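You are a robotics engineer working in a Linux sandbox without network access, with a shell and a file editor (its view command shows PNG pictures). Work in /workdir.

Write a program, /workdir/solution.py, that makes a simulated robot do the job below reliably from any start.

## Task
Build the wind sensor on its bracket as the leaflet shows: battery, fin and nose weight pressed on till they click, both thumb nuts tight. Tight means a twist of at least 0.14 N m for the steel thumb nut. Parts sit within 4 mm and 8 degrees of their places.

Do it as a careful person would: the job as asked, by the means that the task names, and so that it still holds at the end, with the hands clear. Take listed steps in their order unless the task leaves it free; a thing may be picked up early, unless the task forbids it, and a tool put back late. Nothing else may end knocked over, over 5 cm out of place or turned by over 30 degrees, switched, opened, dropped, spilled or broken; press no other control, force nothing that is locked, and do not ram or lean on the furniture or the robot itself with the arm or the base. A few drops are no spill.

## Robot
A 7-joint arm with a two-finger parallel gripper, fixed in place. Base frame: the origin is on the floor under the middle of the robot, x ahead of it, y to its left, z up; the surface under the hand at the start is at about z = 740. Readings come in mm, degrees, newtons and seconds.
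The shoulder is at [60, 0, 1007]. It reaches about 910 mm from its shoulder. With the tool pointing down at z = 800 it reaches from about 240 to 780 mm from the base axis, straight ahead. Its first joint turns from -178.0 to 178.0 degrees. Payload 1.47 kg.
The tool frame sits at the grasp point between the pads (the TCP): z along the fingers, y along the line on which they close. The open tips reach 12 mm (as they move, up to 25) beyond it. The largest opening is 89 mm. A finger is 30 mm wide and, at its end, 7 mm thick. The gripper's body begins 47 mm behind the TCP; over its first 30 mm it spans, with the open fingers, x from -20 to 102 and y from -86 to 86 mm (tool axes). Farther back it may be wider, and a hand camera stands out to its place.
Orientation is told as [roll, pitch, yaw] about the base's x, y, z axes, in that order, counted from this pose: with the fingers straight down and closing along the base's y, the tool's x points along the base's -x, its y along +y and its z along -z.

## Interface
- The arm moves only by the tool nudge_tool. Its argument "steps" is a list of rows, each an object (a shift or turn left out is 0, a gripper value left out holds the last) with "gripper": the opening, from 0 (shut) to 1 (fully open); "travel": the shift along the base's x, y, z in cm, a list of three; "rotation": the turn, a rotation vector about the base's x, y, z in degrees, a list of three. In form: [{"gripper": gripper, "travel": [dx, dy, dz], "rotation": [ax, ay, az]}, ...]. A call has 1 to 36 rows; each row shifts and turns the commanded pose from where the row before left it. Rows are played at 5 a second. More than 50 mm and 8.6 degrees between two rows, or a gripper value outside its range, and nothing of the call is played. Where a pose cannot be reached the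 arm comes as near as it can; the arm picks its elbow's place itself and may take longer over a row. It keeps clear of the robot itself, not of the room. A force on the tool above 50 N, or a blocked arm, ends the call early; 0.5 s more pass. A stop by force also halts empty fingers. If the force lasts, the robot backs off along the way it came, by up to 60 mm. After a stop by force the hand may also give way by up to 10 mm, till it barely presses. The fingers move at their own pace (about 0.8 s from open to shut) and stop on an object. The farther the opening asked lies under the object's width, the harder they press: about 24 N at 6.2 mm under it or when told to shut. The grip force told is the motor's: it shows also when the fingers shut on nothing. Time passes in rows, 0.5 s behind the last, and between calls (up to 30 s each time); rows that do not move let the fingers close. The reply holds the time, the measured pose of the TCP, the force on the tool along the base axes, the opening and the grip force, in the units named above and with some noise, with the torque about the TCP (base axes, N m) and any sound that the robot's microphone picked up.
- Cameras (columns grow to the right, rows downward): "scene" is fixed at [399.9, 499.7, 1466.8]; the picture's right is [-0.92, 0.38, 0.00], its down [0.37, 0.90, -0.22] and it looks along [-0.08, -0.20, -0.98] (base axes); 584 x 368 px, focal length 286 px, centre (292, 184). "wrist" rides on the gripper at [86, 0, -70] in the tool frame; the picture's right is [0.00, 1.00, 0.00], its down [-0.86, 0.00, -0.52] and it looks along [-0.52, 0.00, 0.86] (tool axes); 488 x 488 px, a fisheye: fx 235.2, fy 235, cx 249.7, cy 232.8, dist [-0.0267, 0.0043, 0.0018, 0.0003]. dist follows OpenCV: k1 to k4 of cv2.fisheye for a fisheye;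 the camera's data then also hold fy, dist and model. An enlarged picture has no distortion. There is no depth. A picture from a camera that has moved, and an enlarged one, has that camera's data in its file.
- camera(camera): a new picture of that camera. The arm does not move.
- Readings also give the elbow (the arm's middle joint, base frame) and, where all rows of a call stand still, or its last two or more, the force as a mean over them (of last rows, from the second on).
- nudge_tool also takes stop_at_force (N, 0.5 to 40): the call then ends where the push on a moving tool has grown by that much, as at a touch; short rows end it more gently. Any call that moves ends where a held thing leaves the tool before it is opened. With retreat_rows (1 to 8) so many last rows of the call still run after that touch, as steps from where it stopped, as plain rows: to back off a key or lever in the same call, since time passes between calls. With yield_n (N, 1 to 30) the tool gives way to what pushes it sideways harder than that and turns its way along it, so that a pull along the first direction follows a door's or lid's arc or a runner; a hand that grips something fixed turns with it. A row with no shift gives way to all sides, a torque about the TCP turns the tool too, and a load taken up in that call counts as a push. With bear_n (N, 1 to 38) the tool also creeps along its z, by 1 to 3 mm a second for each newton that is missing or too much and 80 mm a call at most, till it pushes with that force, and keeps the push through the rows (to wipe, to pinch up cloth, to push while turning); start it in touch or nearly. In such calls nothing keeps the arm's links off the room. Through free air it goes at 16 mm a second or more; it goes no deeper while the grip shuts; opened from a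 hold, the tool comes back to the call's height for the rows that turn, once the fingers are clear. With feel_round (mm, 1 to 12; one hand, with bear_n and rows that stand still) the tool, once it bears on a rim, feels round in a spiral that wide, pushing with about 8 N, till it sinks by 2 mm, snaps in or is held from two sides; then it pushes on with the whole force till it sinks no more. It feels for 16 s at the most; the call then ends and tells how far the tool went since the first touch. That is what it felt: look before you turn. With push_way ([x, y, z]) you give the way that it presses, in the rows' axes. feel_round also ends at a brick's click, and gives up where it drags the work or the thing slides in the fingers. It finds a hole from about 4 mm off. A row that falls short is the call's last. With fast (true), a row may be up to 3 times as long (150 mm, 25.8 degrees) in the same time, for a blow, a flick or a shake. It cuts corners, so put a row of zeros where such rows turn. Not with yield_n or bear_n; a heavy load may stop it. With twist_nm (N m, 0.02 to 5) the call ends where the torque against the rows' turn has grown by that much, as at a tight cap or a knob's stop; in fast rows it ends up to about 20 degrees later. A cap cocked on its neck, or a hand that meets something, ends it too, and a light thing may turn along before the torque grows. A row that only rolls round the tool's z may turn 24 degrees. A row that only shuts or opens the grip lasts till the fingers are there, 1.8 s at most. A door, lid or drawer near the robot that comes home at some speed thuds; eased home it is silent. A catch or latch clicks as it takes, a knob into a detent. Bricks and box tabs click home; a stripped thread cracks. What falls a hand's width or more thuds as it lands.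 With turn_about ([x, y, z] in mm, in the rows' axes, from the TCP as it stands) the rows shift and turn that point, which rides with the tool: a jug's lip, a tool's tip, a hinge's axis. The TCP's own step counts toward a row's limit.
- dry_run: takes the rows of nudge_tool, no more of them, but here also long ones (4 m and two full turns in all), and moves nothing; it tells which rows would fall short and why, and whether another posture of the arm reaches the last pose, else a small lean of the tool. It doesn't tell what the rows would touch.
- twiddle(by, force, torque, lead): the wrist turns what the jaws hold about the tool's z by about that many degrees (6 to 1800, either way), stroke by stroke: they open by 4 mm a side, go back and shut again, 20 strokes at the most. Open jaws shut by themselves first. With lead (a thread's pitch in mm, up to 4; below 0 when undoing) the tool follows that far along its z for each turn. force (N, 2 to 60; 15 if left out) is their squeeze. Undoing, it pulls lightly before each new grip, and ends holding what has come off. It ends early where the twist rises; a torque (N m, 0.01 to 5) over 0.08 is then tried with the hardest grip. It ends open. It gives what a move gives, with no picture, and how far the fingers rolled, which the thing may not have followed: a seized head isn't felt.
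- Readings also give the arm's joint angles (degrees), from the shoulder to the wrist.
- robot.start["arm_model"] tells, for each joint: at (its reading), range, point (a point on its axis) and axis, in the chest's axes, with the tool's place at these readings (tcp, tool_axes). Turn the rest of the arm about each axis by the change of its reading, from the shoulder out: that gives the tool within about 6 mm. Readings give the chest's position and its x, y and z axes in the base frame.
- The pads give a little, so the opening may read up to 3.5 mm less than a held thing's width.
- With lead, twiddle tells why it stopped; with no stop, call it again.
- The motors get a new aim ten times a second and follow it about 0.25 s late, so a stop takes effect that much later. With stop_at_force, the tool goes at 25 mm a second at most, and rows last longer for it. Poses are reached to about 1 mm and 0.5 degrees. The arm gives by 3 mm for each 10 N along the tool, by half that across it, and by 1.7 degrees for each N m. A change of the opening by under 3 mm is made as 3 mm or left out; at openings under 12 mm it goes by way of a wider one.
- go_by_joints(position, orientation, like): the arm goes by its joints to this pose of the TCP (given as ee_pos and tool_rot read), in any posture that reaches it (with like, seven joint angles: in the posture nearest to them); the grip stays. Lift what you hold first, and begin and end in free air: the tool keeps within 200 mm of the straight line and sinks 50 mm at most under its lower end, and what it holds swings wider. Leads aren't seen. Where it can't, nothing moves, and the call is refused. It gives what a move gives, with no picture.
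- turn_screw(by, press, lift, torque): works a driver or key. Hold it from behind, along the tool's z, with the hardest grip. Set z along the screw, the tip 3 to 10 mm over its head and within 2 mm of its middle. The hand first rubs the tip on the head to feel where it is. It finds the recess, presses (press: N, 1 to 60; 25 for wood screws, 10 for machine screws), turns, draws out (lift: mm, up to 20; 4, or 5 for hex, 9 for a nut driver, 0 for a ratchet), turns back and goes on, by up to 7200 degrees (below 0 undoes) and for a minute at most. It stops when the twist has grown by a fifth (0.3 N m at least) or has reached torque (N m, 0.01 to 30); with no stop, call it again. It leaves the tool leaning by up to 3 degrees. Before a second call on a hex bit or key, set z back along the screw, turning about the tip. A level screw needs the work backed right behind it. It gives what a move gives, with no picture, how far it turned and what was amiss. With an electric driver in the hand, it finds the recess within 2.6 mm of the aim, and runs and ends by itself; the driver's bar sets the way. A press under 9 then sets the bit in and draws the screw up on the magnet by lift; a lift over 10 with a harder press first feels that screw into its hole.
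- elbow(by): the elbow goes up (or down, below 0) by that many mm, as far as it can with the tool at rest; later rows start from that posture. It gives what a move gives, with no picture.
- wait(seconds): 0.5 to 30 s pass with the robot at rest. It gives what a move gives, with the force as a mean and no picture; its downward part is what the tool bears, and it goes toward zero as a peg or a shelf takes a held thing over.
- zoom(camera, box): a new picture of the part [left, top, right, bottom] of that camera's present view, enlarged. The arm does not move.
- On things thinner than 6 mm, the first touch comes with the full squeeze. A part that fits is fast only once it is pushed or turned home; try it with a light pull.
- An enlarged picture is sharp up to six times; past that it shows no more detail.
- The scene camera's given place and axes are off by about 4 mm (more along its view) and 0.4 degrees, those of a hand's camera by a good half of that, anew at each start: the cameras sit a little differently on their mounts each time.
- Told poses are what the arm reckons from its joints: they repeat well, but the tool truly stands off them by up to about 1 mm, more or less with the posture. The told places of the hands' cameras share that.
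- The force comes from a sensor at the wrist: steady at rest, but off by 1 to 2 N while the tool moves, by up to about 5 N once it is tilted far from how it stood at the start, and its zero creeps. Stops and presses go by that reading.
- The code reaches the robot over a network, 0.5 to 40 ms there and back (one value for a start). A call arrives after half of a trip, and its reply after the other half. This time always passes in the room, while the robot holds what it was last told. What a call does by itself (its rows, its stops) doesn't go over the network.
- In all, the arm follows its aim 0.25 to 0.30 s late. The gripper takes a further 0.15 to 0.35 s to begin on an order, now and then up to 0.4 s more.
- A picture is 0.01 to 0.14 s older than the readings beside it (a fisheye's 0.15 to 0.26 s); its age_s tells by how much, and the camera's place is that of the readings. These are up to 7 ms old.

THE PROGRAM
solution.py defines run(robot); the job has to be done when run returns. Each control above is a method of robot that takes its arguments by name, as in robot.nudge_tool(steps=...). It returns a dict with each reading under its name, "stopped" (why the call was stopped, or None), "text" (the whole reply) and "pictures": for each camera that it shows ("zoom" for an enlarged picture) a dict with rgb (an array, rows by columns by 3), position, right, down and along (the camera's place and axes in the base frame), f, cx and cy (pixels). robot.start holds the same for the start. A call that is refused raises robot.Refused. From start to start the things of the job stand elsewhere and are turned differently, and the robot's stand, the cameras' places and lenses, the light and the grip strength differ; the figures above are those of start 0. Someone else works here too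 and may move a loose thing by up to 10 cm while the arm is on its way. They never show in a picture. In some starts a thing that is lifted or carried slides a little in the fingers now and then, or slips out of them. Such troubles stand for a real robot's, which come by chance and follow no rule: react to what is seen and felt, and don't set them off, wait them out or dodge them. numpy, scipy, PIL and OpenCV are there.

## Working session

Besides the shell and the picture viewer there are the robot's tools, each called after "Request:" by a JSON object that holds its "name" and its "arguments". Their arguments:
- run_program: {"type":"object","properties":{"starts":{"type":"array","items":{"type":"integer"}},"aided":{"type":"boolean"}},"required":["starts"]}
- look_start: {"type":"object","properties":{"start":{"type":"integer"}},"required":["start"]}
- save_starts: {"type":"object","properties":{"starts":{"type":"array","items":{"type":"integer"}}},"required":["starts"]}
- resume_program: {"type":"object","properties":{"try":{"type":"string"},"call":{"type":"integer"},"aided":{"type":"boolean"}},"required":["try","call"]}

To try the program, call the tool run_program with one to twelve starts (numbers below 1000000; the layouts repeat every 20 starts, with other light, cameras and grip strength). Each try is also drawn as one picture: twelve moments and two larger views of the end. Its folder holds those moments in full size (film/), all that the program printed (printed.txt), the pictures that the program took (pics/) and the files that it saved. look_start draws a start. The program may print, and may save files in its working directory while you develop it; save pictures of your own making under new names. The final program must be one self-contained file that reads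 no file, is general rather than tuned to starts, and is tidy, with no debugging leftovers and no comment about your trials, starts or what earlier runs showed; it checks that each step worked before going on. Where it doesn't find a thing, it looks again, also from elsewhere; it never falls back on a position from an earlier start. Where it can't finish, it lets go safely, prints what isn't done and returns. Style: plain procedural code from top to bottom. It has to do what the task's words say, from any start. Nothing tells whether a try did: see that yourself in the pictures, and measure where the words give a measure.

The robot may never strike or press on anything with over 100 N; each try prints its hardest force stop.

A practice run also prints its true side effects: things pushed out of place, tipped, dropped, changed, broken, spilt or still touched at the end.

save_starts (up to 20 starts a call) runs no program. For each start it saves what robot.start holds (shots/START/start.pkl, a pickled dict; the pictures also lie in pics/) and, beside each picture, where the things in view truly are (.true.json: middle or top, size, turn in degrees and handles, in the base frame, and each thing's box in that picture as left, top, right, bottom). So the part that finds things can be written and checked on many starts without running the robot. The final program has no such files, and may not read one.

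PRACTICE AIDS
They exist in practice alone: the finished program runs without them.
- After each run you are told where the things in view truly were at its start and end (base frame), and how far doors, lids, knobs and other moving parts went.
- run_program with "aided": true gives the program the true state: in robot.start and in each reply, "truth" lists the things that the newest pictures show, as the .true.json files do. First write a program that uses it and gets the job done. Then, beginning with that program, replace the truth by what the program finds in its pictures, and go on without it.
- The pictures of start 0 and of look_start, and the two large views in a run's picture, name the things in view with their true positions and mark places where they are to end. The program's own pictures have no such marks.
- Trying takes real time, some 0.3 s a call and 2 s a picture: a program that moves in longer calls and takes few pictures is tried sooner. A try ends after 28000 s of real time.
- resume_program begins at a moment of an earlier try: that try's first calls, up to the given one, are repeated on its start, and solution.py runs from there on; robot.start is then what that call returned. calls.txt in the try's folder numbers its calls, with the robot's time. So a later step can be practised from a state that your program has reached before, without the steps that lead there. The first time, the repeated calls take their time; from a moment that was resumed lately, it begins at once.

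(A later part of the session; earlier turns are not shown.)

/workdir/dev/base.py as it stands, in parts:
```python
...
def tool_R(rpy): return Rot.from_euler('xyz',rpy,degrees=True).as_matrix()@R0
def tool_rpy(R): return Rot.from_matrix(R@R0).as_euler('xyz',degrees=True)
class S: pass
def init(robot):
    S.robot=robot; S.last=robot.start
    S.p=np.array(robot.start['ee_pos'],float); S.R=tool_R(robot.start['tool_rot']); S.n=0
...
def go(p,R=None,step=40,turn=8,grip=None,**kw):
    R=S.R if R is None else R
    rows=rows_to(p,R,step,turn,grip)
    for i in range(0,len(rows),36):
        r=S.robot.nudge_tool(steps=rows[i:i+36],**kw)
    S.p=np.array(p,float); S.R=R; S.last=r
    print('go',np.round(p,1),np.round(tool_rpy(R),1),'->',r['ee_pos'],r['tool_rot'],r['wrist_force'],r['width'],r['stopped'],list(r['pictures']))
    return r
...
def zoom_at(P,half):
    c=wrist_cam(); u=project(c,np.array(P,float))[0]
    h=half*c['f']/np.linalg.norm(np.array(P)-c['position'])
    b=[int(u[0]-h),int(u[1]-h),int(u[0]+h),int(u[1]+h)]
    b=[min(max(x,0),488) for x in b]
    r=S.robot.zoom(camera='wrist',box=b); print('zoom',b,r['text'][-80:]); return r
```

Request:
{"name": "run_program", "arguments": {"starts": [1], "aided": true}}

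```text
start 1: the program ran to its end; ended at 3 s after 14 calls; force stops 0; side effects: none; picture: runs/003_start1/film.png
truly, at the start (base frame, mm): bearing middle [292.0, 398.0, 751.0], turned 106.0 degrees; bearing middle [290.0, 253.0, 751.0], turned -74.0 degrees; rotor hub middle [330.0, 70.0, 754.0], turned -73.0 degrees; wind cup middle [593.0, 557.0, 748.0], turned -51.0 degrees; wind cup middle [537.0, 310.0, 748.0], turned -47.0 degrees; wind cup middle [467.0, 486.0, 752.0], turned 170.0 degrees; vane arm middle [661.0, -220.0, 754.0], turned -88.0 degrees; tail fin middle [412.0, -237.0, 787.0], turned -124.0 degrees; nose weight middle [443.0, 39.0, 751.0], turned -14.0 degrees; sensor battery middle [525.0, -27.0, 756.0], turned -177.0 degrees; steel thumb nut middle [293.0, 299.0, 748.0], turned 88.0 degrees; steel thumb nut middle [469.0, -42.0, 748.0], turned 120.0 degrees; leaflet middle [731.0, 198.0, 873.0], turned -77.0 degrees; cup stand middle [421.0, 490.0, 752.0], turned -75.0 degrees
truly, at the end (base frame, mm): bearing middle [292.0, 398.0, 751.0], turned 106.0 degrees; bearing middle [290.0, 253.0, 751.0], turned -74.0 degrees; rotor hub middle [330.0, 70.0, 754.0], turned -73.0 degrees; wind cup middle [593.0, 557.0, 748.0], turned -51.0 degrees; wind cup middle [537.0, 310.0, 748.0], turned -47.0 degrees; wind cup middle [467.0, 486.0, 752.0], turned 170.0 degrees; vane arm middle [661.0, -220.0, 754.0], turned -88.0 degrees; tail fin middle [412.0, -237.0, 787.0], turned -124.0 degrees; nose weight middle [443.0, 39.0, 751.0], turned -14.0 degrees; sensor battery middle [525.0, -27.0, 756.0], turned -177.0 degrees; steel thumb nut middle [293.0, 299.0, 748.0], turned 88.0 degrees; steel thumb nut middle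 [469.0, -42.0, 748.0], turned 120.0 degrees; leaflet middle [731.0, 198.0, 873.0], turned -77.0 degrees; cup stand middle [421.0, 490.0, 752.0], turned -75.0 degrees
go [ 540  155 1020] [  0. -20.  13.] -> [540.4, 155.5, 1018.7] [-0.1, -20.1, 13.1] [-1.2, -0.5, 0.5] 88.8 None []
time_s: 2.1
ee_pos: [540.4, 155.5, 1018.7]
tool_rot: [-0.1, -20.1, 13.1]
wrist_force: [-1.2, -0.5, 0.5]
moment: [0.06, -0.14, 0.02]
width: 88.8
grasp_force: 0.1
joint angles: [18.3, -8.7, 0.3, 124.7, -2.8, 44.1, -172.8]
elbow: [67.0, 3.0, 1305.0]
joints allow a turn about the tool's z of: [350.0, 0.0]
chest position: [0.0, -0.1, 1007.2]
chest axes: [[1.0, 0.0, 0.0], [0.0, 1.0, 0.0], [0.0, 0.0, 1.0]]
zoom [299, 260, 374, 336] 4.85 times; it has an f, cx and cy of its own
zoom [238, 261, 318, 341] 5.24 times; it has an f, cx and cy of its own
zoom [179, 261, 259, 341] 5.22 times; it has an f, cx and cy of its own
zoom [123, 260, 199, 335] 4.76 times; it has an f, cx and cy of its own
zoom [299, 210, 377, 287] 5.09 times; it has an f, cx and cy of its own
zoom [237, 208, 320, 290] 5.59 times; it has an f, cx and cy of its own
zoom [177, 208, 260, 290] 5.58 times; it has an f, cx and cy of its own
zoom [121, 209, 198, 287] 5.12 times; it has an f, cx and cy of its own
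zoom [299, 160, 375, 236] 5.09 times; it has an f, cx and cy of its own
zoom [238, 156, 319, 237] 5.60 times; it has an f, cx and cy of its own
zoom [179, 156, 260, 237] 5.60 times; it has an f, cx and cy of its own
zoom [123, 160, 199, 236] 5.07 times; it has an f, cx and cy of its own
/workdir/runs/003_start1 True
```

```bash
cd /workdir; cat > dev/mont.py <<'E'
import sys,glob
from PIL import Image, ImageDraw
out,cols=sys.argv[1],int(sys.argv[2]); fs=sys.argv[3:]
ims=[Image.open(f).convert('RGB') for f in fs]
w=max(i.width for i in ims);h=max(i.height for i in ims)
W=Image.new('RGB',(w*cols,h*((len(ims)+cols-1)//cols)))
for k,i in enumerate(ims):
    W.paste(i,((k%cols)*w,(k//cols)*h)); ImageDraw.Draw(W).text(((k%cols)*w+3,(k//cols)*h+3),fs[k].split('/')[-1],fill=(255,0,255))
W.save(out)
E
ls runs/003_start1/pics; python3 -c "
from PIL import Image
import glob
fs=sorted(glob.glob('runs/003_start1/pics/*zoom.png'))
W=Image.new('RGB',(488*4,488*3))
for k,f in enumerate(fs): W.paste(Image.open(f).rotate(180),((k%4)*488,(k//4)*488))
W.save('pics/leaf.png')"
```

```text
000_scene.json
000_scene.png
000_wrist.json
000_wrist.png
002_wrist.json
002_wrist.png
003_zoom.json
003_zoom.png
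004_zoom.json
004_zoom.png
005_zoom.json
005_zoom.png
006_zoom.json
006_zoom.png
007_zoom.json
007_zoom.png
008_zoom.json
008_zoom.png
009_zoom.json
009_zoom.png
010_zoom.json
010_zoom.png
011_zoom.json
011_zoom.png
012_zoom.json
012_zoom.png
013_zoom.json
013_zoom.png
014_zoom.json
014_zoom.png
```

View /workdir/pics/leaf.png

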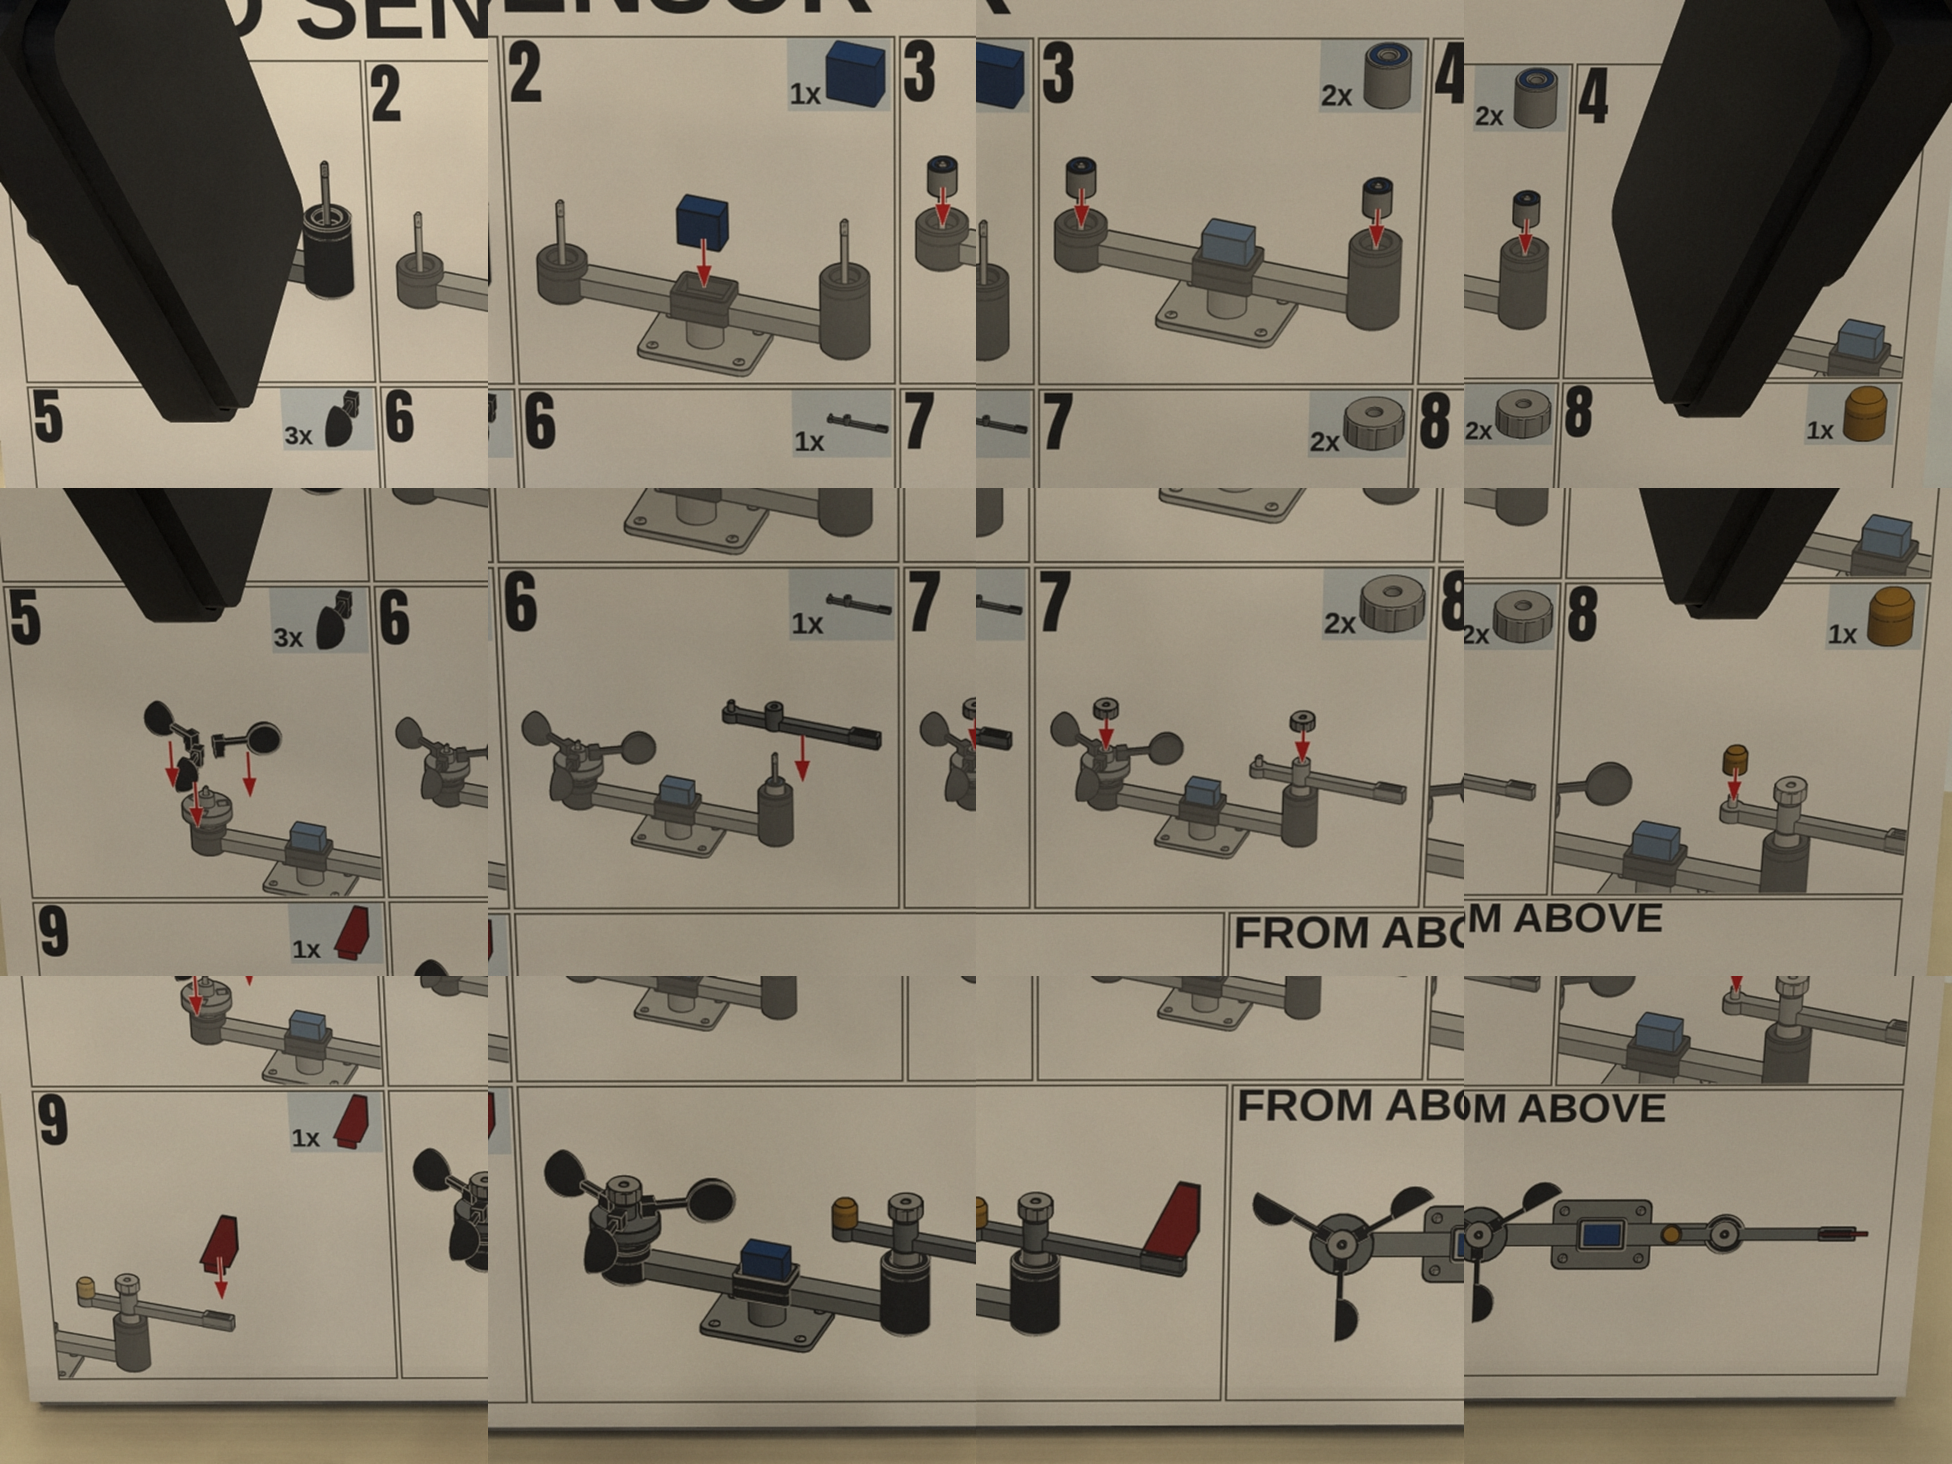

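```bash
cd /workdir; cat >> dev/base.py <<'E'
CAM=np.array([86.,0,-70]); ALONG=np.array([-0.5166,0,0.8562])
def yaw_near(p,yaw):
    az=np.degrees(np.arctan2(p[1],p[0]-60)); return az-180+((yaw-az+360)%360-180)
def goy(p,yaw,pitch=0,**kw):
    "go with unwrapped yaw"
    p=np.array(p,float)
    y0=yaw_near(S.p,tool_rpy(S.R)[2]); y1=yaw_near(p,yaw)
    n=int(abs(y1-y0)//150)+1; p0=S.p.copy()
    for i in range(1,n+1): r=go(p0+(p-p0)*i/n,tool_R([0,pitch if i==n else 0,y0+(y1-y0)*i/n]),**kw)
    return r
def view(P,yaw,dist,half,pitch=0,off=15):
    R=tool_R([0,pitch,yaw]); a=np.radians(31-off); d=R@np.array([-np.sin(a),0,np.cos(a)])
    p=np.array(P)-d*dist-R@CAM
    goy(p,yaw,pitch); S.last=S.robot.wait(seconds=0.5)
    return zoom_at(P,half)
E
cat > dev/e1.py <<'E'
def run(robot):
    init(robot)
    T=robot.start['truth']
    def g(n,k=0): return [t for t in T if t['name']==n][k]
    for n,k,h,dy in [('wind cup',0,50,0),('wind cup',0,50,90),('wind cup',0,50,180),('wind cup',0,50,270),('cup stand',0,110,90),('cup stand',0,110,0),('bearing',1,22,0),('steel thumb nut',1,22,0),('rotor hub',0,40,0),('sensor battery',0,30,30),('vane arm',0,100,90),('vane arm',0,100,180)]:
        t=g(n,k); view(t['centre'],t['yaw']+dy,260,h,off=5)
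    B=np.array([548,345,780.]); a=np.radians(-45); u=np.array([np.cos(a),np.sin(a),0])
    view(B,-45-90,280,150,off=5)
    for s in (-115,0,115): zoom_at(B+u*s,55)
    view(B,-45,280,150,off=5)
    for s in (-115,0,115): zoom_at(B+u*s,55)
    t=g('tail fin'); view(t['centre'],t['yaw']+90,260,60,off=-5)
    t=g('nose weight'); view(t['centre'],0,260,25,off=5)
E
cat dev/base.py dev/e1.py > solution.py
```

```text
(no output)
```

Request:
{"name": "run_program", "arguments": {"starts": [0], "aided": true}}

```text
start 0: the program ran to its end; ended at 92 s after 62 calls; force stops 0; side effects: none; picture: runs/004_start0/film.png
truly, at the start (base frame, mm): bearing middle [510.0, 454.0, 751.0], turned 117.0 degrees; bearing middle [226.0, 513.0, 751.0], turned 125.0 degrees; rotor hub middle [455.0, 277.0, 754.0], turned -60.0 degrees; wind cup middle [151.0, 577.0, 748.0], turned 162.0 degrees; wind cup middle [407.0, 495.0, 748.0], turned 66.0 degrees; wind cup middle [621.0, 453.0, 748.0], turned -95.0 degrees; vane arm middle [658.0, 277.0, 754.0], turned -69.0 degrees; tail fin middle [776.0, 158.0, 787.0], turned -53.0 degrees; nose weight middle [857.0, 192.0, 751.0], turned 146.0 degrees; sensor battery middle [540.0, 229.0, 756.0], turned 139.0 degrees; steel thumb nut middle [287.0, 284.0, 748.0], turned -112.0 degrees; steel thumb nut middle [340.0, 366.0, 748.0], turned 37.0 degrees; cup stand middle [289.0, 571.0, 752.0], turned -45.0 degrees
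truly, at the end (base frame, mm): bearing middle [510.0, 454.0, 751.0], turned 117.0 degrees; bearing middle [226.0, 513.0, 751.0], turned 125.0 degrees; rotor hub middle [455.0, 277.0, 754.0], turned -60.0 degrees; wind cup middle [151.0, 577.0, 748.0], turned 162.0 degrees; wind cup middle [407.0, 495.0, 748.0], turned 66.0 degrees; wind cup middle [621.0, 453.0, 748.0], turned -95.0 degrees; vane arm middle [658.0, 277.0, 754.0], turned -69.0 degrees; tail fin middle [776.0, 158.0, 787.0], turned -53.0 degrees; nose weight middle [857.0, 192.0, 751.0], turned 146.0 degrees; sensor battery middle [540.0, 229.0, 756.0], turned 139.0 degrees; steel thumb nut middle [287.0, 284.0, 748.0], turned -112.0 degrees; steel thumb nut middle [340.0, 366.0, 748.0], turned 37.0 degrees; fin stand middle [772.0, 163.0, 748.0], turned -53.0 degrees
 cy of its own
go [441.  301.2 917.7] [  0.   0. -60.] -> [442.4, 301.3, 918.0] [-0.2, 0.2, -60.2] [0.0, 0.0, -0.1] 88.8 None []
zoom [212, 174, 284, 246] 6.57 times; it has an f, cx and cy of its own
go [567.5 223.7 919.7] [  0.   0. 169.] -> [567.7, 223.7, 919.9] [0.1, -0.1, 168.6] [-0.2, 0.0, 0.2] 88.8 None []
zoom [221, 183, 276, 237] 7.74 times; it has an f, cx and cy of its own
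go [599.7 245.3 918.7] [  0.   0. -85.] -> [599.8, 244.4, 919.0] [-0.2, 0.0, -85.2] [-0.1, -0.1, 0.0] 88.8 None []
go [631.9 267.  917.7] [ 0.  0. 21.] -> [632.6, 265.2, 917.0] [-0.1, 0.1, 20.9] [-0.1, 0.2, 0.1] 88.8 None []
zoom [160, 120, 341, 301] 2.32 times; it has an f, cx and cy of its own
go [650.  258.9 917.7] [   0.    0. -114.] -> [651.5, 257.0, 916.9] [-0.1, 0.1, -114.3] [-0.1, 0.3, 0.1] 88.8 None []
go [668.  250.9 917.7] [  0.   0. 111.] -> [669.5, 248.6, 917.1] [0.0, -0.1, 110.7] [0.1, 0.1, 0.2] 88.8 None []
zoom [159, 122, 339, 303] 2.34 times; it has an f, cx and cy of its own
go [574.  371.  961.7] [   0.    0. -135.] -> [575.3, 368.7, 960.9] [0.0, 0.1, -135.1] [-0.1, 0.4, 0.1] 88.8 None []
zoom [120, 84, 373, 337] 1.42 times; it has an f, cx and cy of its own
zoom [113, 169, 198, 255] 4.49 times; it has an f, cx and cy of its own
zoom [200, 164, 293, 257] 5.01 times; it has an f, cx and cy of its own
zoom [296, 168, 382, 254] 4.53 times; it has an f, cx and cy of its own
go [522.  371.  961.7] [  0.   0. -45.] -> [524.0, 368.5, 960.8] [0.0, -0.3, -45.2] [-0.2, 0.1, 0.4] 88.8 None []
zoom [122, 81, 377, 335] 1.40 times; it has an f, cx and cy of its own
zoom [197, 57, 300, 160] 3.19 times; it has an f, cx and cy of its own
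zoom [203, 161, 296, 254] 5.00 times; it has an f, cx and cy of its own
zoom [212, 242, 288, 318] 6.00 times; it has an f, cx and cy of its own
go [622.3 244.4 944.5] [  0.   0. 176.] -> [624.2, 242.9, 942.5] [0.0, -0.2, 175.6] [0.0, 0.4, 0.0] 88.8 None []
go [722.6 117.8 927.3] [ 0.  0. 37.] -> [725.0, 117.2, 924.7] [0.1, 0.2, 36.8] [-0.1, 0.0, 0.2] 88.8 None []
zoom [195, 197, 305, 307] 4.18 times; it has an f, cx and cy of its own
go [758.1 142.5 923.1] [  0.    0.  144.7] -> [752.6, 137.3, 920.9] [-0.2, 0.3, 125.5] [-0.1, 0.2, 0.3] 88.8 None []
go [793.6 167.3 918.9] [   0.     0.  -107.7] -> [753.5, 139.2, 919.9] [-0.4, 0.4, 136.8] [0.3, 0.2, 0.1] 88.8 None []
go [829.  192.  914.7] [0. 0. 0.] -> [753.6, 140.2, 918.7] [-0.5, 0.5, 144.3] [0.1, 0.0, 0.2] 88.8 None []
zoom [132, 120, 177, 165] 7.43 times; it has an f, cx and cy of its own
```

```bash
cd /workdir; fs=(runs/004_start0/pics/*zoom.png); python3 dev/mont.py pics/m1.png 4 ${fs[@]:0:12}; python3 dev/mont.py pics/m2.png 4 ${fs[@]:12}; head -40 runs/004_start0/printed.txt
```

```text
go [214.2 471.8 998.5] [  0.   0. -99.] -> [214.1, 471.8, 998.3] [-0.1, -0.1, -99.2] [-0.2, 0.0, 0.2] 88.8 None []
go [177.6 568.4 911.7] [  0.   0. 162.] -> [178.2, 567.9, 910.9] [-0.1, 0.1, 161.9] [-0.2, 0.7, 0.3] 88.8 None []
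zoom [204, 166, 294, 256] 5.19 times; it has an f, cx and cy of its own
go [159.6 603.6 911.7] [   0.    0. -108.] -> [160.0, 602.4, 911.4] [0.1, 0.1, -108.2] [0.2, 0.3, 0.0] 88.8 None []
zoom [202, 165, 293, 255] 5.13 times; it has an f, cx and cy of its own
go [124.4 585.6 911.7] [  0.   0. -18.] -> [126.4, 584.4, 911.1] [0.2, -0.2, -18.3] [-0.2, 0.0, 0.2] 88.8 None []
zoom [204, 163, 294, 254] 5.14 times; it has an f, cx and cy of its own
go [142.4 550.4 911.7] [ 0.  0. 72.] -> [143.4, 549.8, 910.8] [0.1, 0.2, 72.1] [-0.2, 0.2, 0.0] 88.8 None []
zoom [205, 166, 295, 257] 5.16 times; it has an f, cx and cy of its own
go [269.2 551.2 915.7] [ 0.  0. 45.] -> [270.4, 549.9, 914.6] [0.2, 0.0, 44.9] [0.0, 0.0, -0.1] 88.8 None []
zoom [150, 111, 350, 310] 2.03 times; it has an f, cx and cy of its own
go [269.2 590.8 915.7] [  0.   0. -45.] -> [270.0, 590.5, 914.9] [-0.3, 0.1, -45.2] [-0.1, 0.2, 0.3] 88.8 None []
zoom [149, 111, 349, 310] 2.03 times; it has an f, cx and cy of its own
go [255.6 540.4 915.2] [   0.    0. -140.] -> [256.4, 539.2, 915.4] [0.0, 0.0, -140.6] [-0.6, 0.0, 0.3] 88.8 None []
go [242.  490.1 914.7] [  0.   0. 125.] -> [243.9, 489.5, 915.5] [0.0, -0.2, 124.6] [-0.3, 0.2, 0.2] 88.8 None []
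zoom [230, 191, 270, 231] 7.74 times; it has an f, cx and cy of its own
go [279.9 419.6 913.2] [  0.   0. -99.] -> [280.9, 419.5, 913.5] [-0.1, 0.1, -99.3] [-0.3, 0.3, 0.3] 88.8 None []
go [317.7 349.2 911.7] [ 0.  0. 37.] -> [318.2, 349.5, 911.8] [0.0, 0.2, 36.8] [0.0, 0.1, -0.3] 88.8 None []
zoom [229, 191, 268, 230] 7.74 times; it has an f, cx and cy of its own
go [441.  301.2 917.7] [  0.   0. -60.] -> [442.4, 301.3, 918.0] [-0.2, 0.2, -60.2] [0.0, 0.0, -0.1] 88.8 None []
zoom [212, 174, 284, 246] 6.57 times; it has an f, cx and cy of its own
go [567.5 223.7 919.7] [  0.   0. 169.] -> [567.7, 223.7, 919.9] [0.1, -0.1, 168.6] [-0.2, 0.0, 0.2] 88.8 None []
zoom [221, 183, 276, 237] 7.74 times; it has an f, cx and cy of its own
go [599.7 245.3 918.7] [  0.   0. -85.] -> [599.8, 244.4, 919.0] [-0.2, 0.0, -85.2] [-0.1, -0.1, 0.0] 88.8 None []
go [631.9 267.  917.7] [ 0.  0. 21.] -> [632.6, 265.2, 917.0] [-0.1, 0.1, 20.9] [-0.1, 0.2, 0.1] 88.8 None []
zoom [160, 120, 341, 301] 2.32 times; it has an f, cx and cy of its own
go [650.  258.9 917.7] [   0.    0. -114.] -> [651.5, 257.0, 916.9] [-0.1, 0.1, -114.3] [-0.1, 0.3, 0.1] 88.8 None []
go [668.  250.9 917.7] [  0.   0. 111.] -> [669.5, 248.6, 917.1] [0.0, -0.1, 110.7] [0.1, 0.1, 0.2] 88.8 None []
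zoom [159, 122, 339, 303] 2.34 times; it has an f, cx and cy of its own
go [574.  371.  961.7] [   0.    0. -135.] -> [575.3, 368.7, 960.9] [0.0, 0.1, -135.1] [-0.1, 0.4, 0.1] 88.8 None []
zoom [120, 84, 373, 337] 1.42 times; it has an f, cx and cy of its own
zoom [113, 169, 198, 255] 4.49 times; it has an f, cx and cy of its own
zoom [200, 164, 293, 257] 5.01 times; it has an f, cx and cy of its own
zoom [296, 168, 382, 254] 4.53 times; it has an f, cx and cy of its own
go [522.  371.  961.7] [  0.   0. -45.] -> [524.0, 368.5, 960.8] [0.0, -0.3, -45.2] [-0.2, 0.1, 0.4] 88.8 None []
zoom [122, 81, 377, 335] 1.40 times; it has an f, cx and cy of its own
zoom [197, 57, 300, 160] 3.19 times; it has an f, cx and cy of its own
zoom [203, 161, 296, 254] 5.00 times; it has an f, cx and cy of its own
zoom [212, 242, 288, 318] 6.00 times; it has an f, cx and cy of its own
go [622.3 244.4 944.5] [  0.   0. 176.] -> [624.2, 242.9, 942.5] [0.0, -0.2, 175.6] [0.0, 0.4, 0.0] 88.8 None []
```

View /workdir/pics/m1.png

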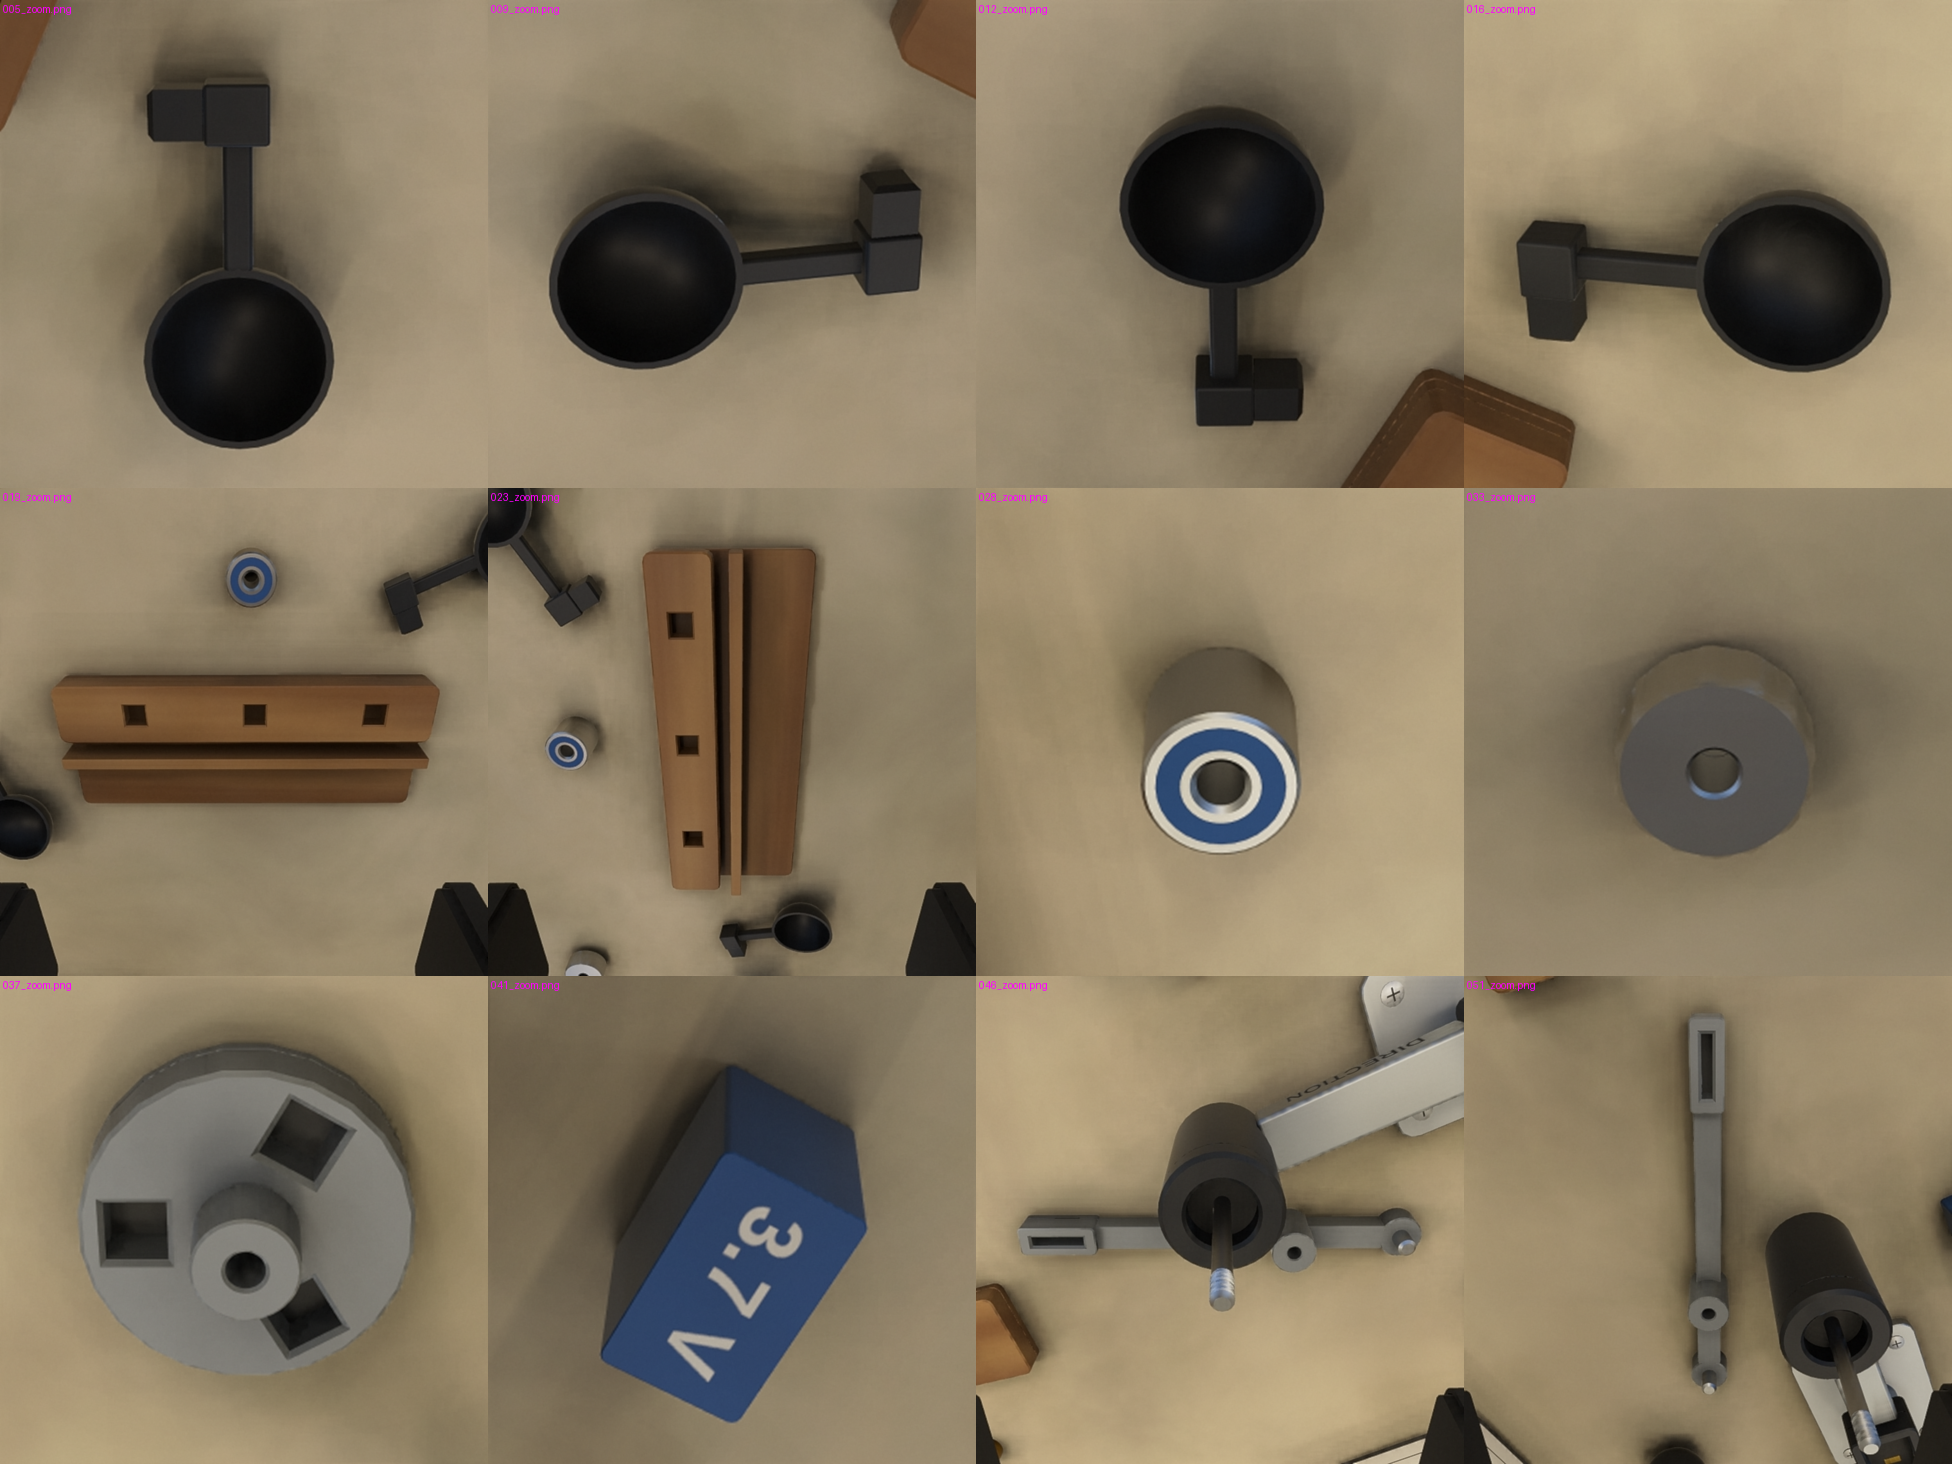

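View /workdir/pics/m2.png

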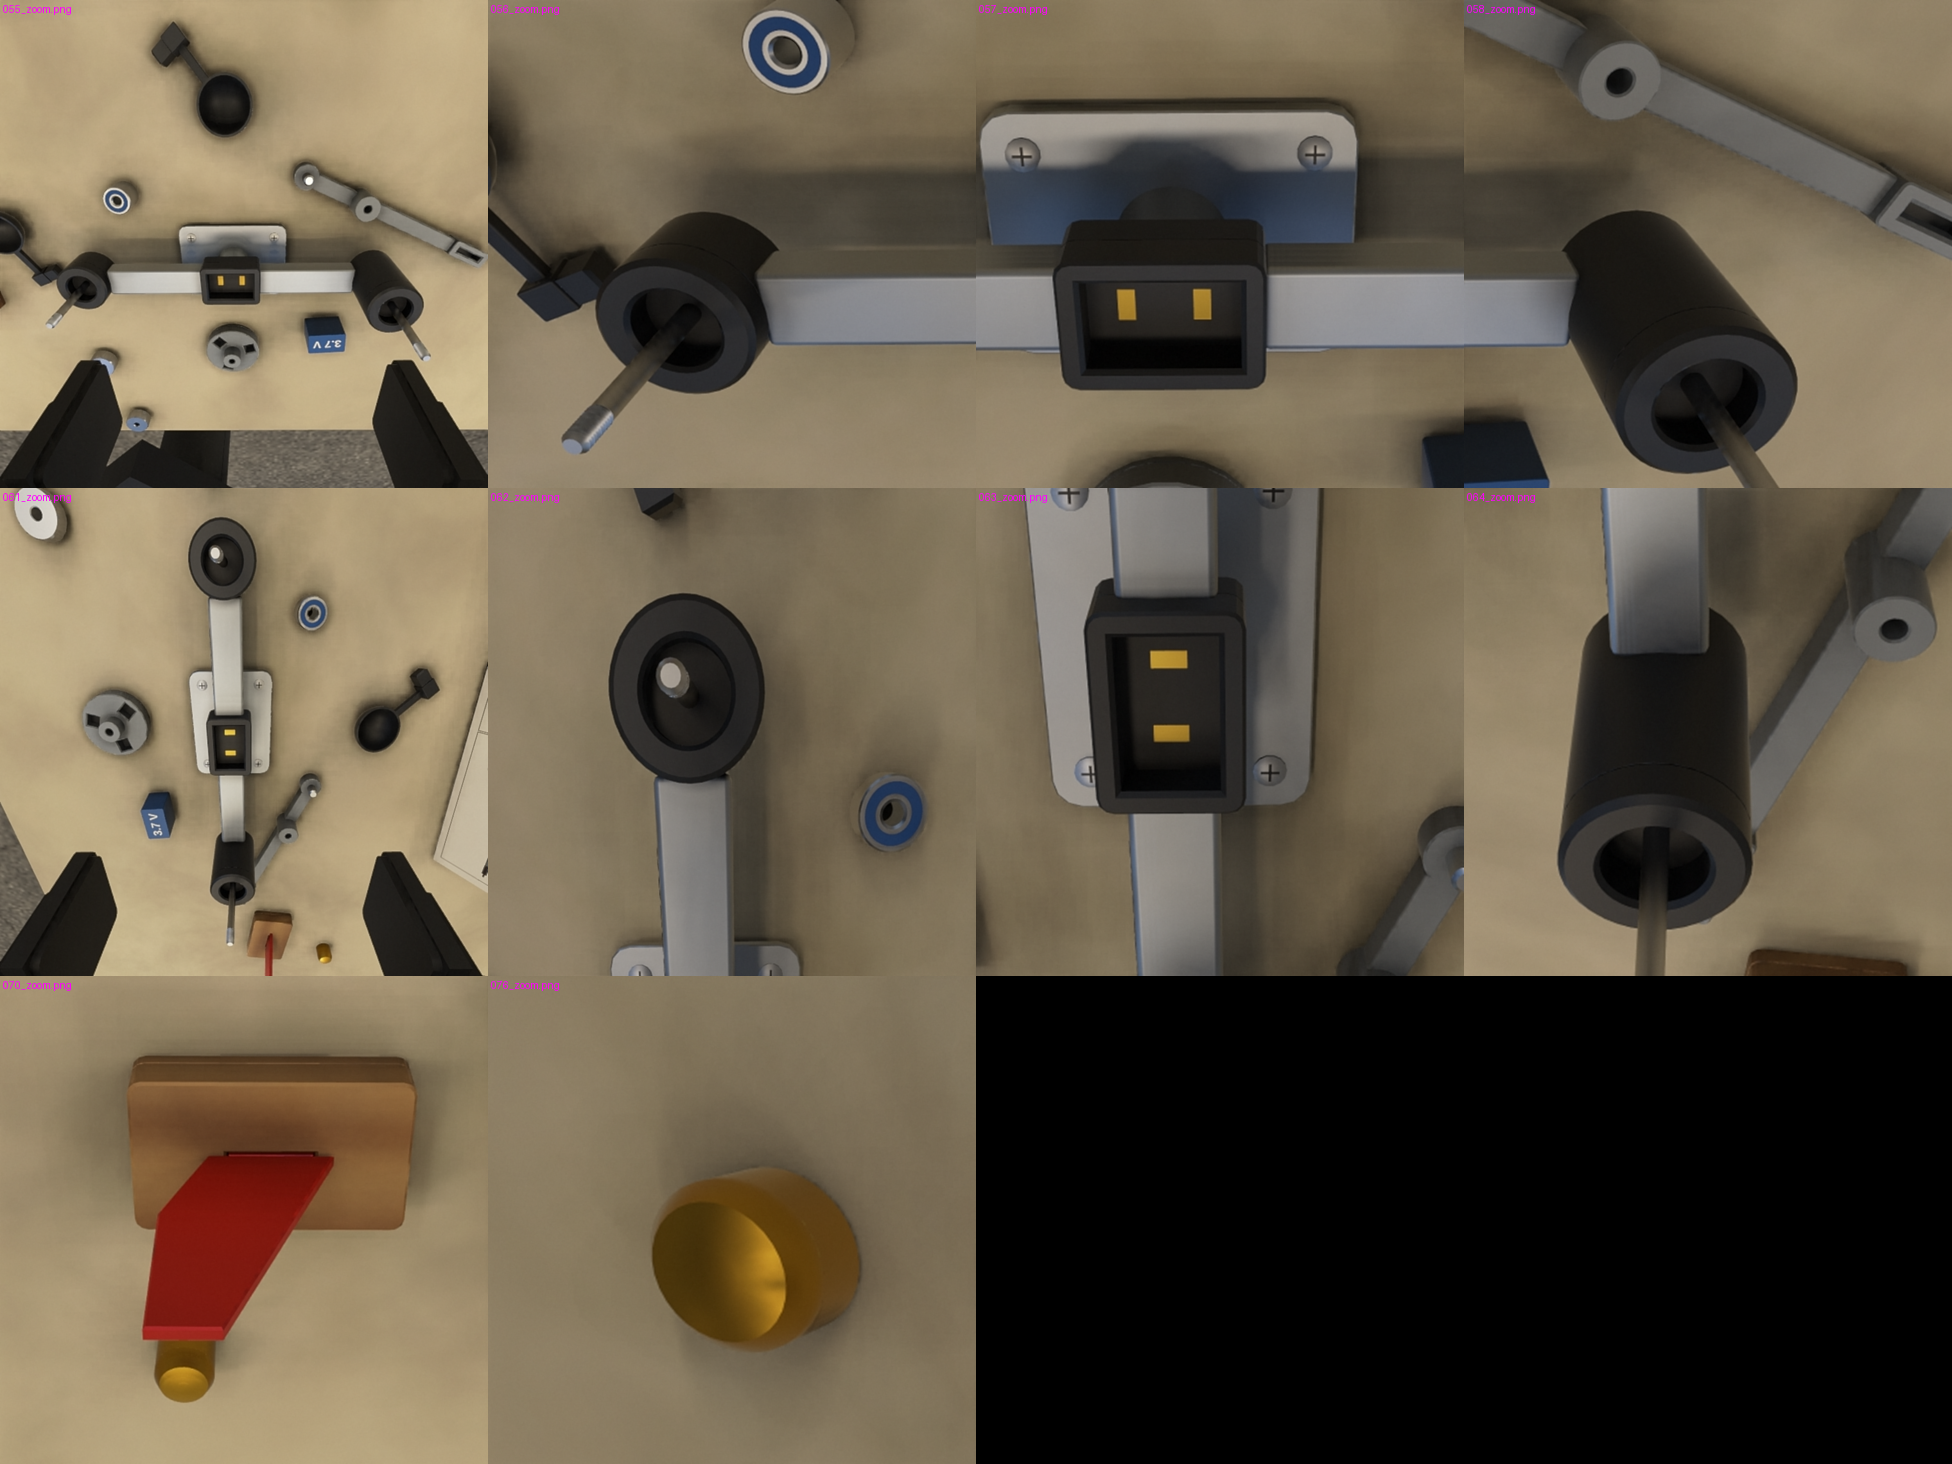

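```bash
cd /workdir; cat > dev/lay.py <<'E'
import json,pickle,numpy as np
def truth(s):
    out=[]
    for c in ('scene','wrist'):
        for t in json.load(open(f'/workdir/shots/{s}/pics/000_{c}.true.json'))['things']:
            if not any(o['name']==t['name'] and o['centre']==t['centre'] for o in out): out.append(t)
    return out
if __name__=='__main__':
  import cv2
  W=np.full((4*420,5*400,3),255,np.uint8)
  for s in range(20):
    T=truth(s); d=pickle.load(open(f'shots/{s}/start.pkl','rb'))
    odd=[(t['name'],t['centre'],t['tilt'],t['foot_top_z']) for t in T if (t['name']=='wind cup' and (t['centre'][2]!=748 or t['tilt']!=90)) or (t['name']!='wind cup' and t['tilt']!=0)]
    far=max(T,key=lambda t:np.hypot(t['centre'][0]-60,t['centre'][1])*(t['name'] not in('leaflet',)))
    near=min(T,key=lambda t:np.hypot(t['centre'][0]-60,t['centre'][1]))
    print(s,len(T),d['ee_pos'],d['tool_rot'],d['arm_model']['point'][0],d['chest position'][2],'far',far['name'],round(np.hypot(far['centre'][0]-60,far['centre'][1])),'near',round(np.hypot(near['centre'][0]-60,near['centre'][1])),odd, [(t['centre'],t['yaw']) for t in T if t['name'] in('cup stand','leaflet')], round(d['pictures']['wrist']['f']))
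    im=W[(s//5)*420:(s//5+1)*420,(s%5)*400:(s%5+1)*400]
    f=lambda x,y:(int(220-y*.25),int(340-x*.3*.25/.3))
    cv2.circle(im,f(60,0),int(720*.25),(200,200,200)); cv2.circle(im,f(60,0),10,(0,0,0)); cv2.putText(im,str(s),(10,30),0,1,(0,0,0))
    for t in T:
        a=np.radians(t['yaw']); u=np.array([np.cos(a),np.sin(a)]);v=np.array([-u[1],u[0]]); c=np.array(t['centre'][:2]); sx,sy=t['size'][:2]
        if t['name']=='wind cup': sy=40
        P=np.array([f(*(c+u*i*sx/2+v*j*sy/2)) for i,j in((1,1),(1,-1),(-1,-1),(-1,1))])
        cv2.polylines(im,[P],True,{'wind cup':(0,0,0),'tail fin':(0,0,255),'sensor battery':(255,0,0),'nose weight':(0,160,255),'cup stand':(0,80,160)}.get(t['name'],(100,130,100)))
  cv2.imwrite('pics/lay.png',W)
E
python3 dev/lay.py
```

```text
0 13 [250.8, 375.3, 1085.3] [0.0, 0.0, 0.0] [60.0, 0.0, 0.0] 1006.9 far nose weight 820 near 364 [] [([289.0, 571.0, 752.0], -45.0)] 235
1 14 [473.3, 246.2, 1113.4] [0.0, 0.0, 0.1] [60.0, 0.0, 0.0] 1007.2 far wind cup 771 near 279 [('wind cup', [467.0, 486.0, 752.0], 90, [730.0, 774.0])] [([731.0, 198.0, 873.0], -77.0), ([421.0, 490.0, 752.0], -75.0)] 235
2 13 [394.0, 70.1, 1043.7] [0.0, -0.1, 0.0] [60.0, 0.0, 0.0] 1007.2 far wind cup 736 near 428 [] [] 235
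3 13 [351.2, 365.1, 1138.2] [0.0, 0.0, 0.0] [60.0, 0.0, 0.0] 1007.1 far tail fin 767 near 448 [] [([395.0, 536.0, 752.0], -45.0)] 235
4 13 [370.8, 117.2, 1045.6] [0.0, -0.1, 0.0] [60.0, 0.0, 0.0] 1007.1 far nose weight 730 near 321 [] [([508.0, 150.0, 752.0], -90.0)] 235
5 12 [368.3, 133.3, 1077.2] [0.0, -0.1, 0.1] [60.0, 0.0, 0.0] 1007.2 far tail fin 877 near 460 [] [] 235
6 12 [388.5, 46.6, 1112.0] [0.0, 0.0, 0.1] [60.0, 0.0, 0.0] 1006.9 far bearing 798 near 388 [] [] 235
7 12 [435.9, 21.5, 1058.8] [0.1, 0.0, 0.1] [60.0, 0.0, 0.0] 1007.0 far tail fin 810 near 388 [] [] 235
8 13 [127.1, 465.7, 1046.7] [0.0, 0.0, 0.0] [60.0, 0.0, 0.0] 1007.0 far nose weight 800 near 442 [('wind cup', [453.0, 575.0, 752.0], 90, [730.0, 774.0])] [([419.0, 561.0, 752.0], -39.0)] 235
9 13 [325.1, 423.5, 1131.7] [0.0, 0.0, 0.0] [60.0, 0.0, 0.0] 1007.1 far tail fin 881 near 423 [('wind cup', [432.0, 393.0, 752.0], 90, [730.0, 774.0])] [([364.0, 432.0, 752.0], -46.0)] 235
10 13 [412.5, 209.5, 1065.2] [0.0, 0.0, 0.0] [60.0, 0.0, 0.0] 1007.0 far tail fin 872 near 486 [] [([430.0, 501.0, 752.0], -45.0)] 235
11 13 [-234.6, 479.7, 1057.7] [0.0, 0.0, -0.1] [60.0, 0.0, 0.0] 1007.2 far tail fin 757 near 396 [('wind cup', [65.0, 473.0, 749.0], 103, [727.0, 771.0])] [([-200.0, 508.0, 752.0], 0.0)] 235
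12 13 [418.4, 33.3, 1044.9] [0.0, 0.0, 0.0] [60.0, 0.0, 0.0] 1007.2 far tail fin 782 near 477 [] [([668.0, 55.0, 752.0], -101.0)] 235
13 11 [401.8, -229.7, 1099.3] [-0.1, -0.1, 0.0] [60.0, 0.0, 0.0] 1007.0 far tail fin 879 near 392 [] [] 235
14 12 [379.4, -26.9, 1066.6] [0.0, 0.0, 0.0] [60.0, 0.0, 0.0] 1006.9 far tail fin 879 near 449 [] [] 235
15 12 [400.1, 47.9, 1064.8] [0.2, 0.0, -0.1] [60.0, 0.0, 0.0] 1007.2 far tail fin 818 near 438 [('wind cup', [459.0, 568.0, 750.0], 90, [734.0, 765.0])] [] 235
16 13 [439.9, 80.1, 1067.9] [0.0, 0.0, 0.0] [60.0, 0.0, 0.0] 1006.9 far wind cup 693 near 365 [] [] 235
17 12 [376.7, 269.0, 1098.1] [-0.1, 0.0, 0.0] [60.0, 0.0, 0.0] 1006.9 far nose weight 754 near 419 [] [([395.0, 395.0, 752.0], -45.0)] 235
18 11 [436.0, -154.4, 1119.7] [0.0, 0.0, 0.0] [60.0, 0.0, 0.0] 1006.9 far tail fin 833 near 337 [('wind cup', [430.0, 233.0, 750.0], 90, [734.0, 765.0])] [] 235
19 13 [431.4, -34.3, 1041.5] [0.1, 0.0, 0.0] [60.0, 0.0, 0.0] 1007.1 far tail fin 684 near 278 [] [([508.0, 50.0, 752.0], -90.0)] 235
```

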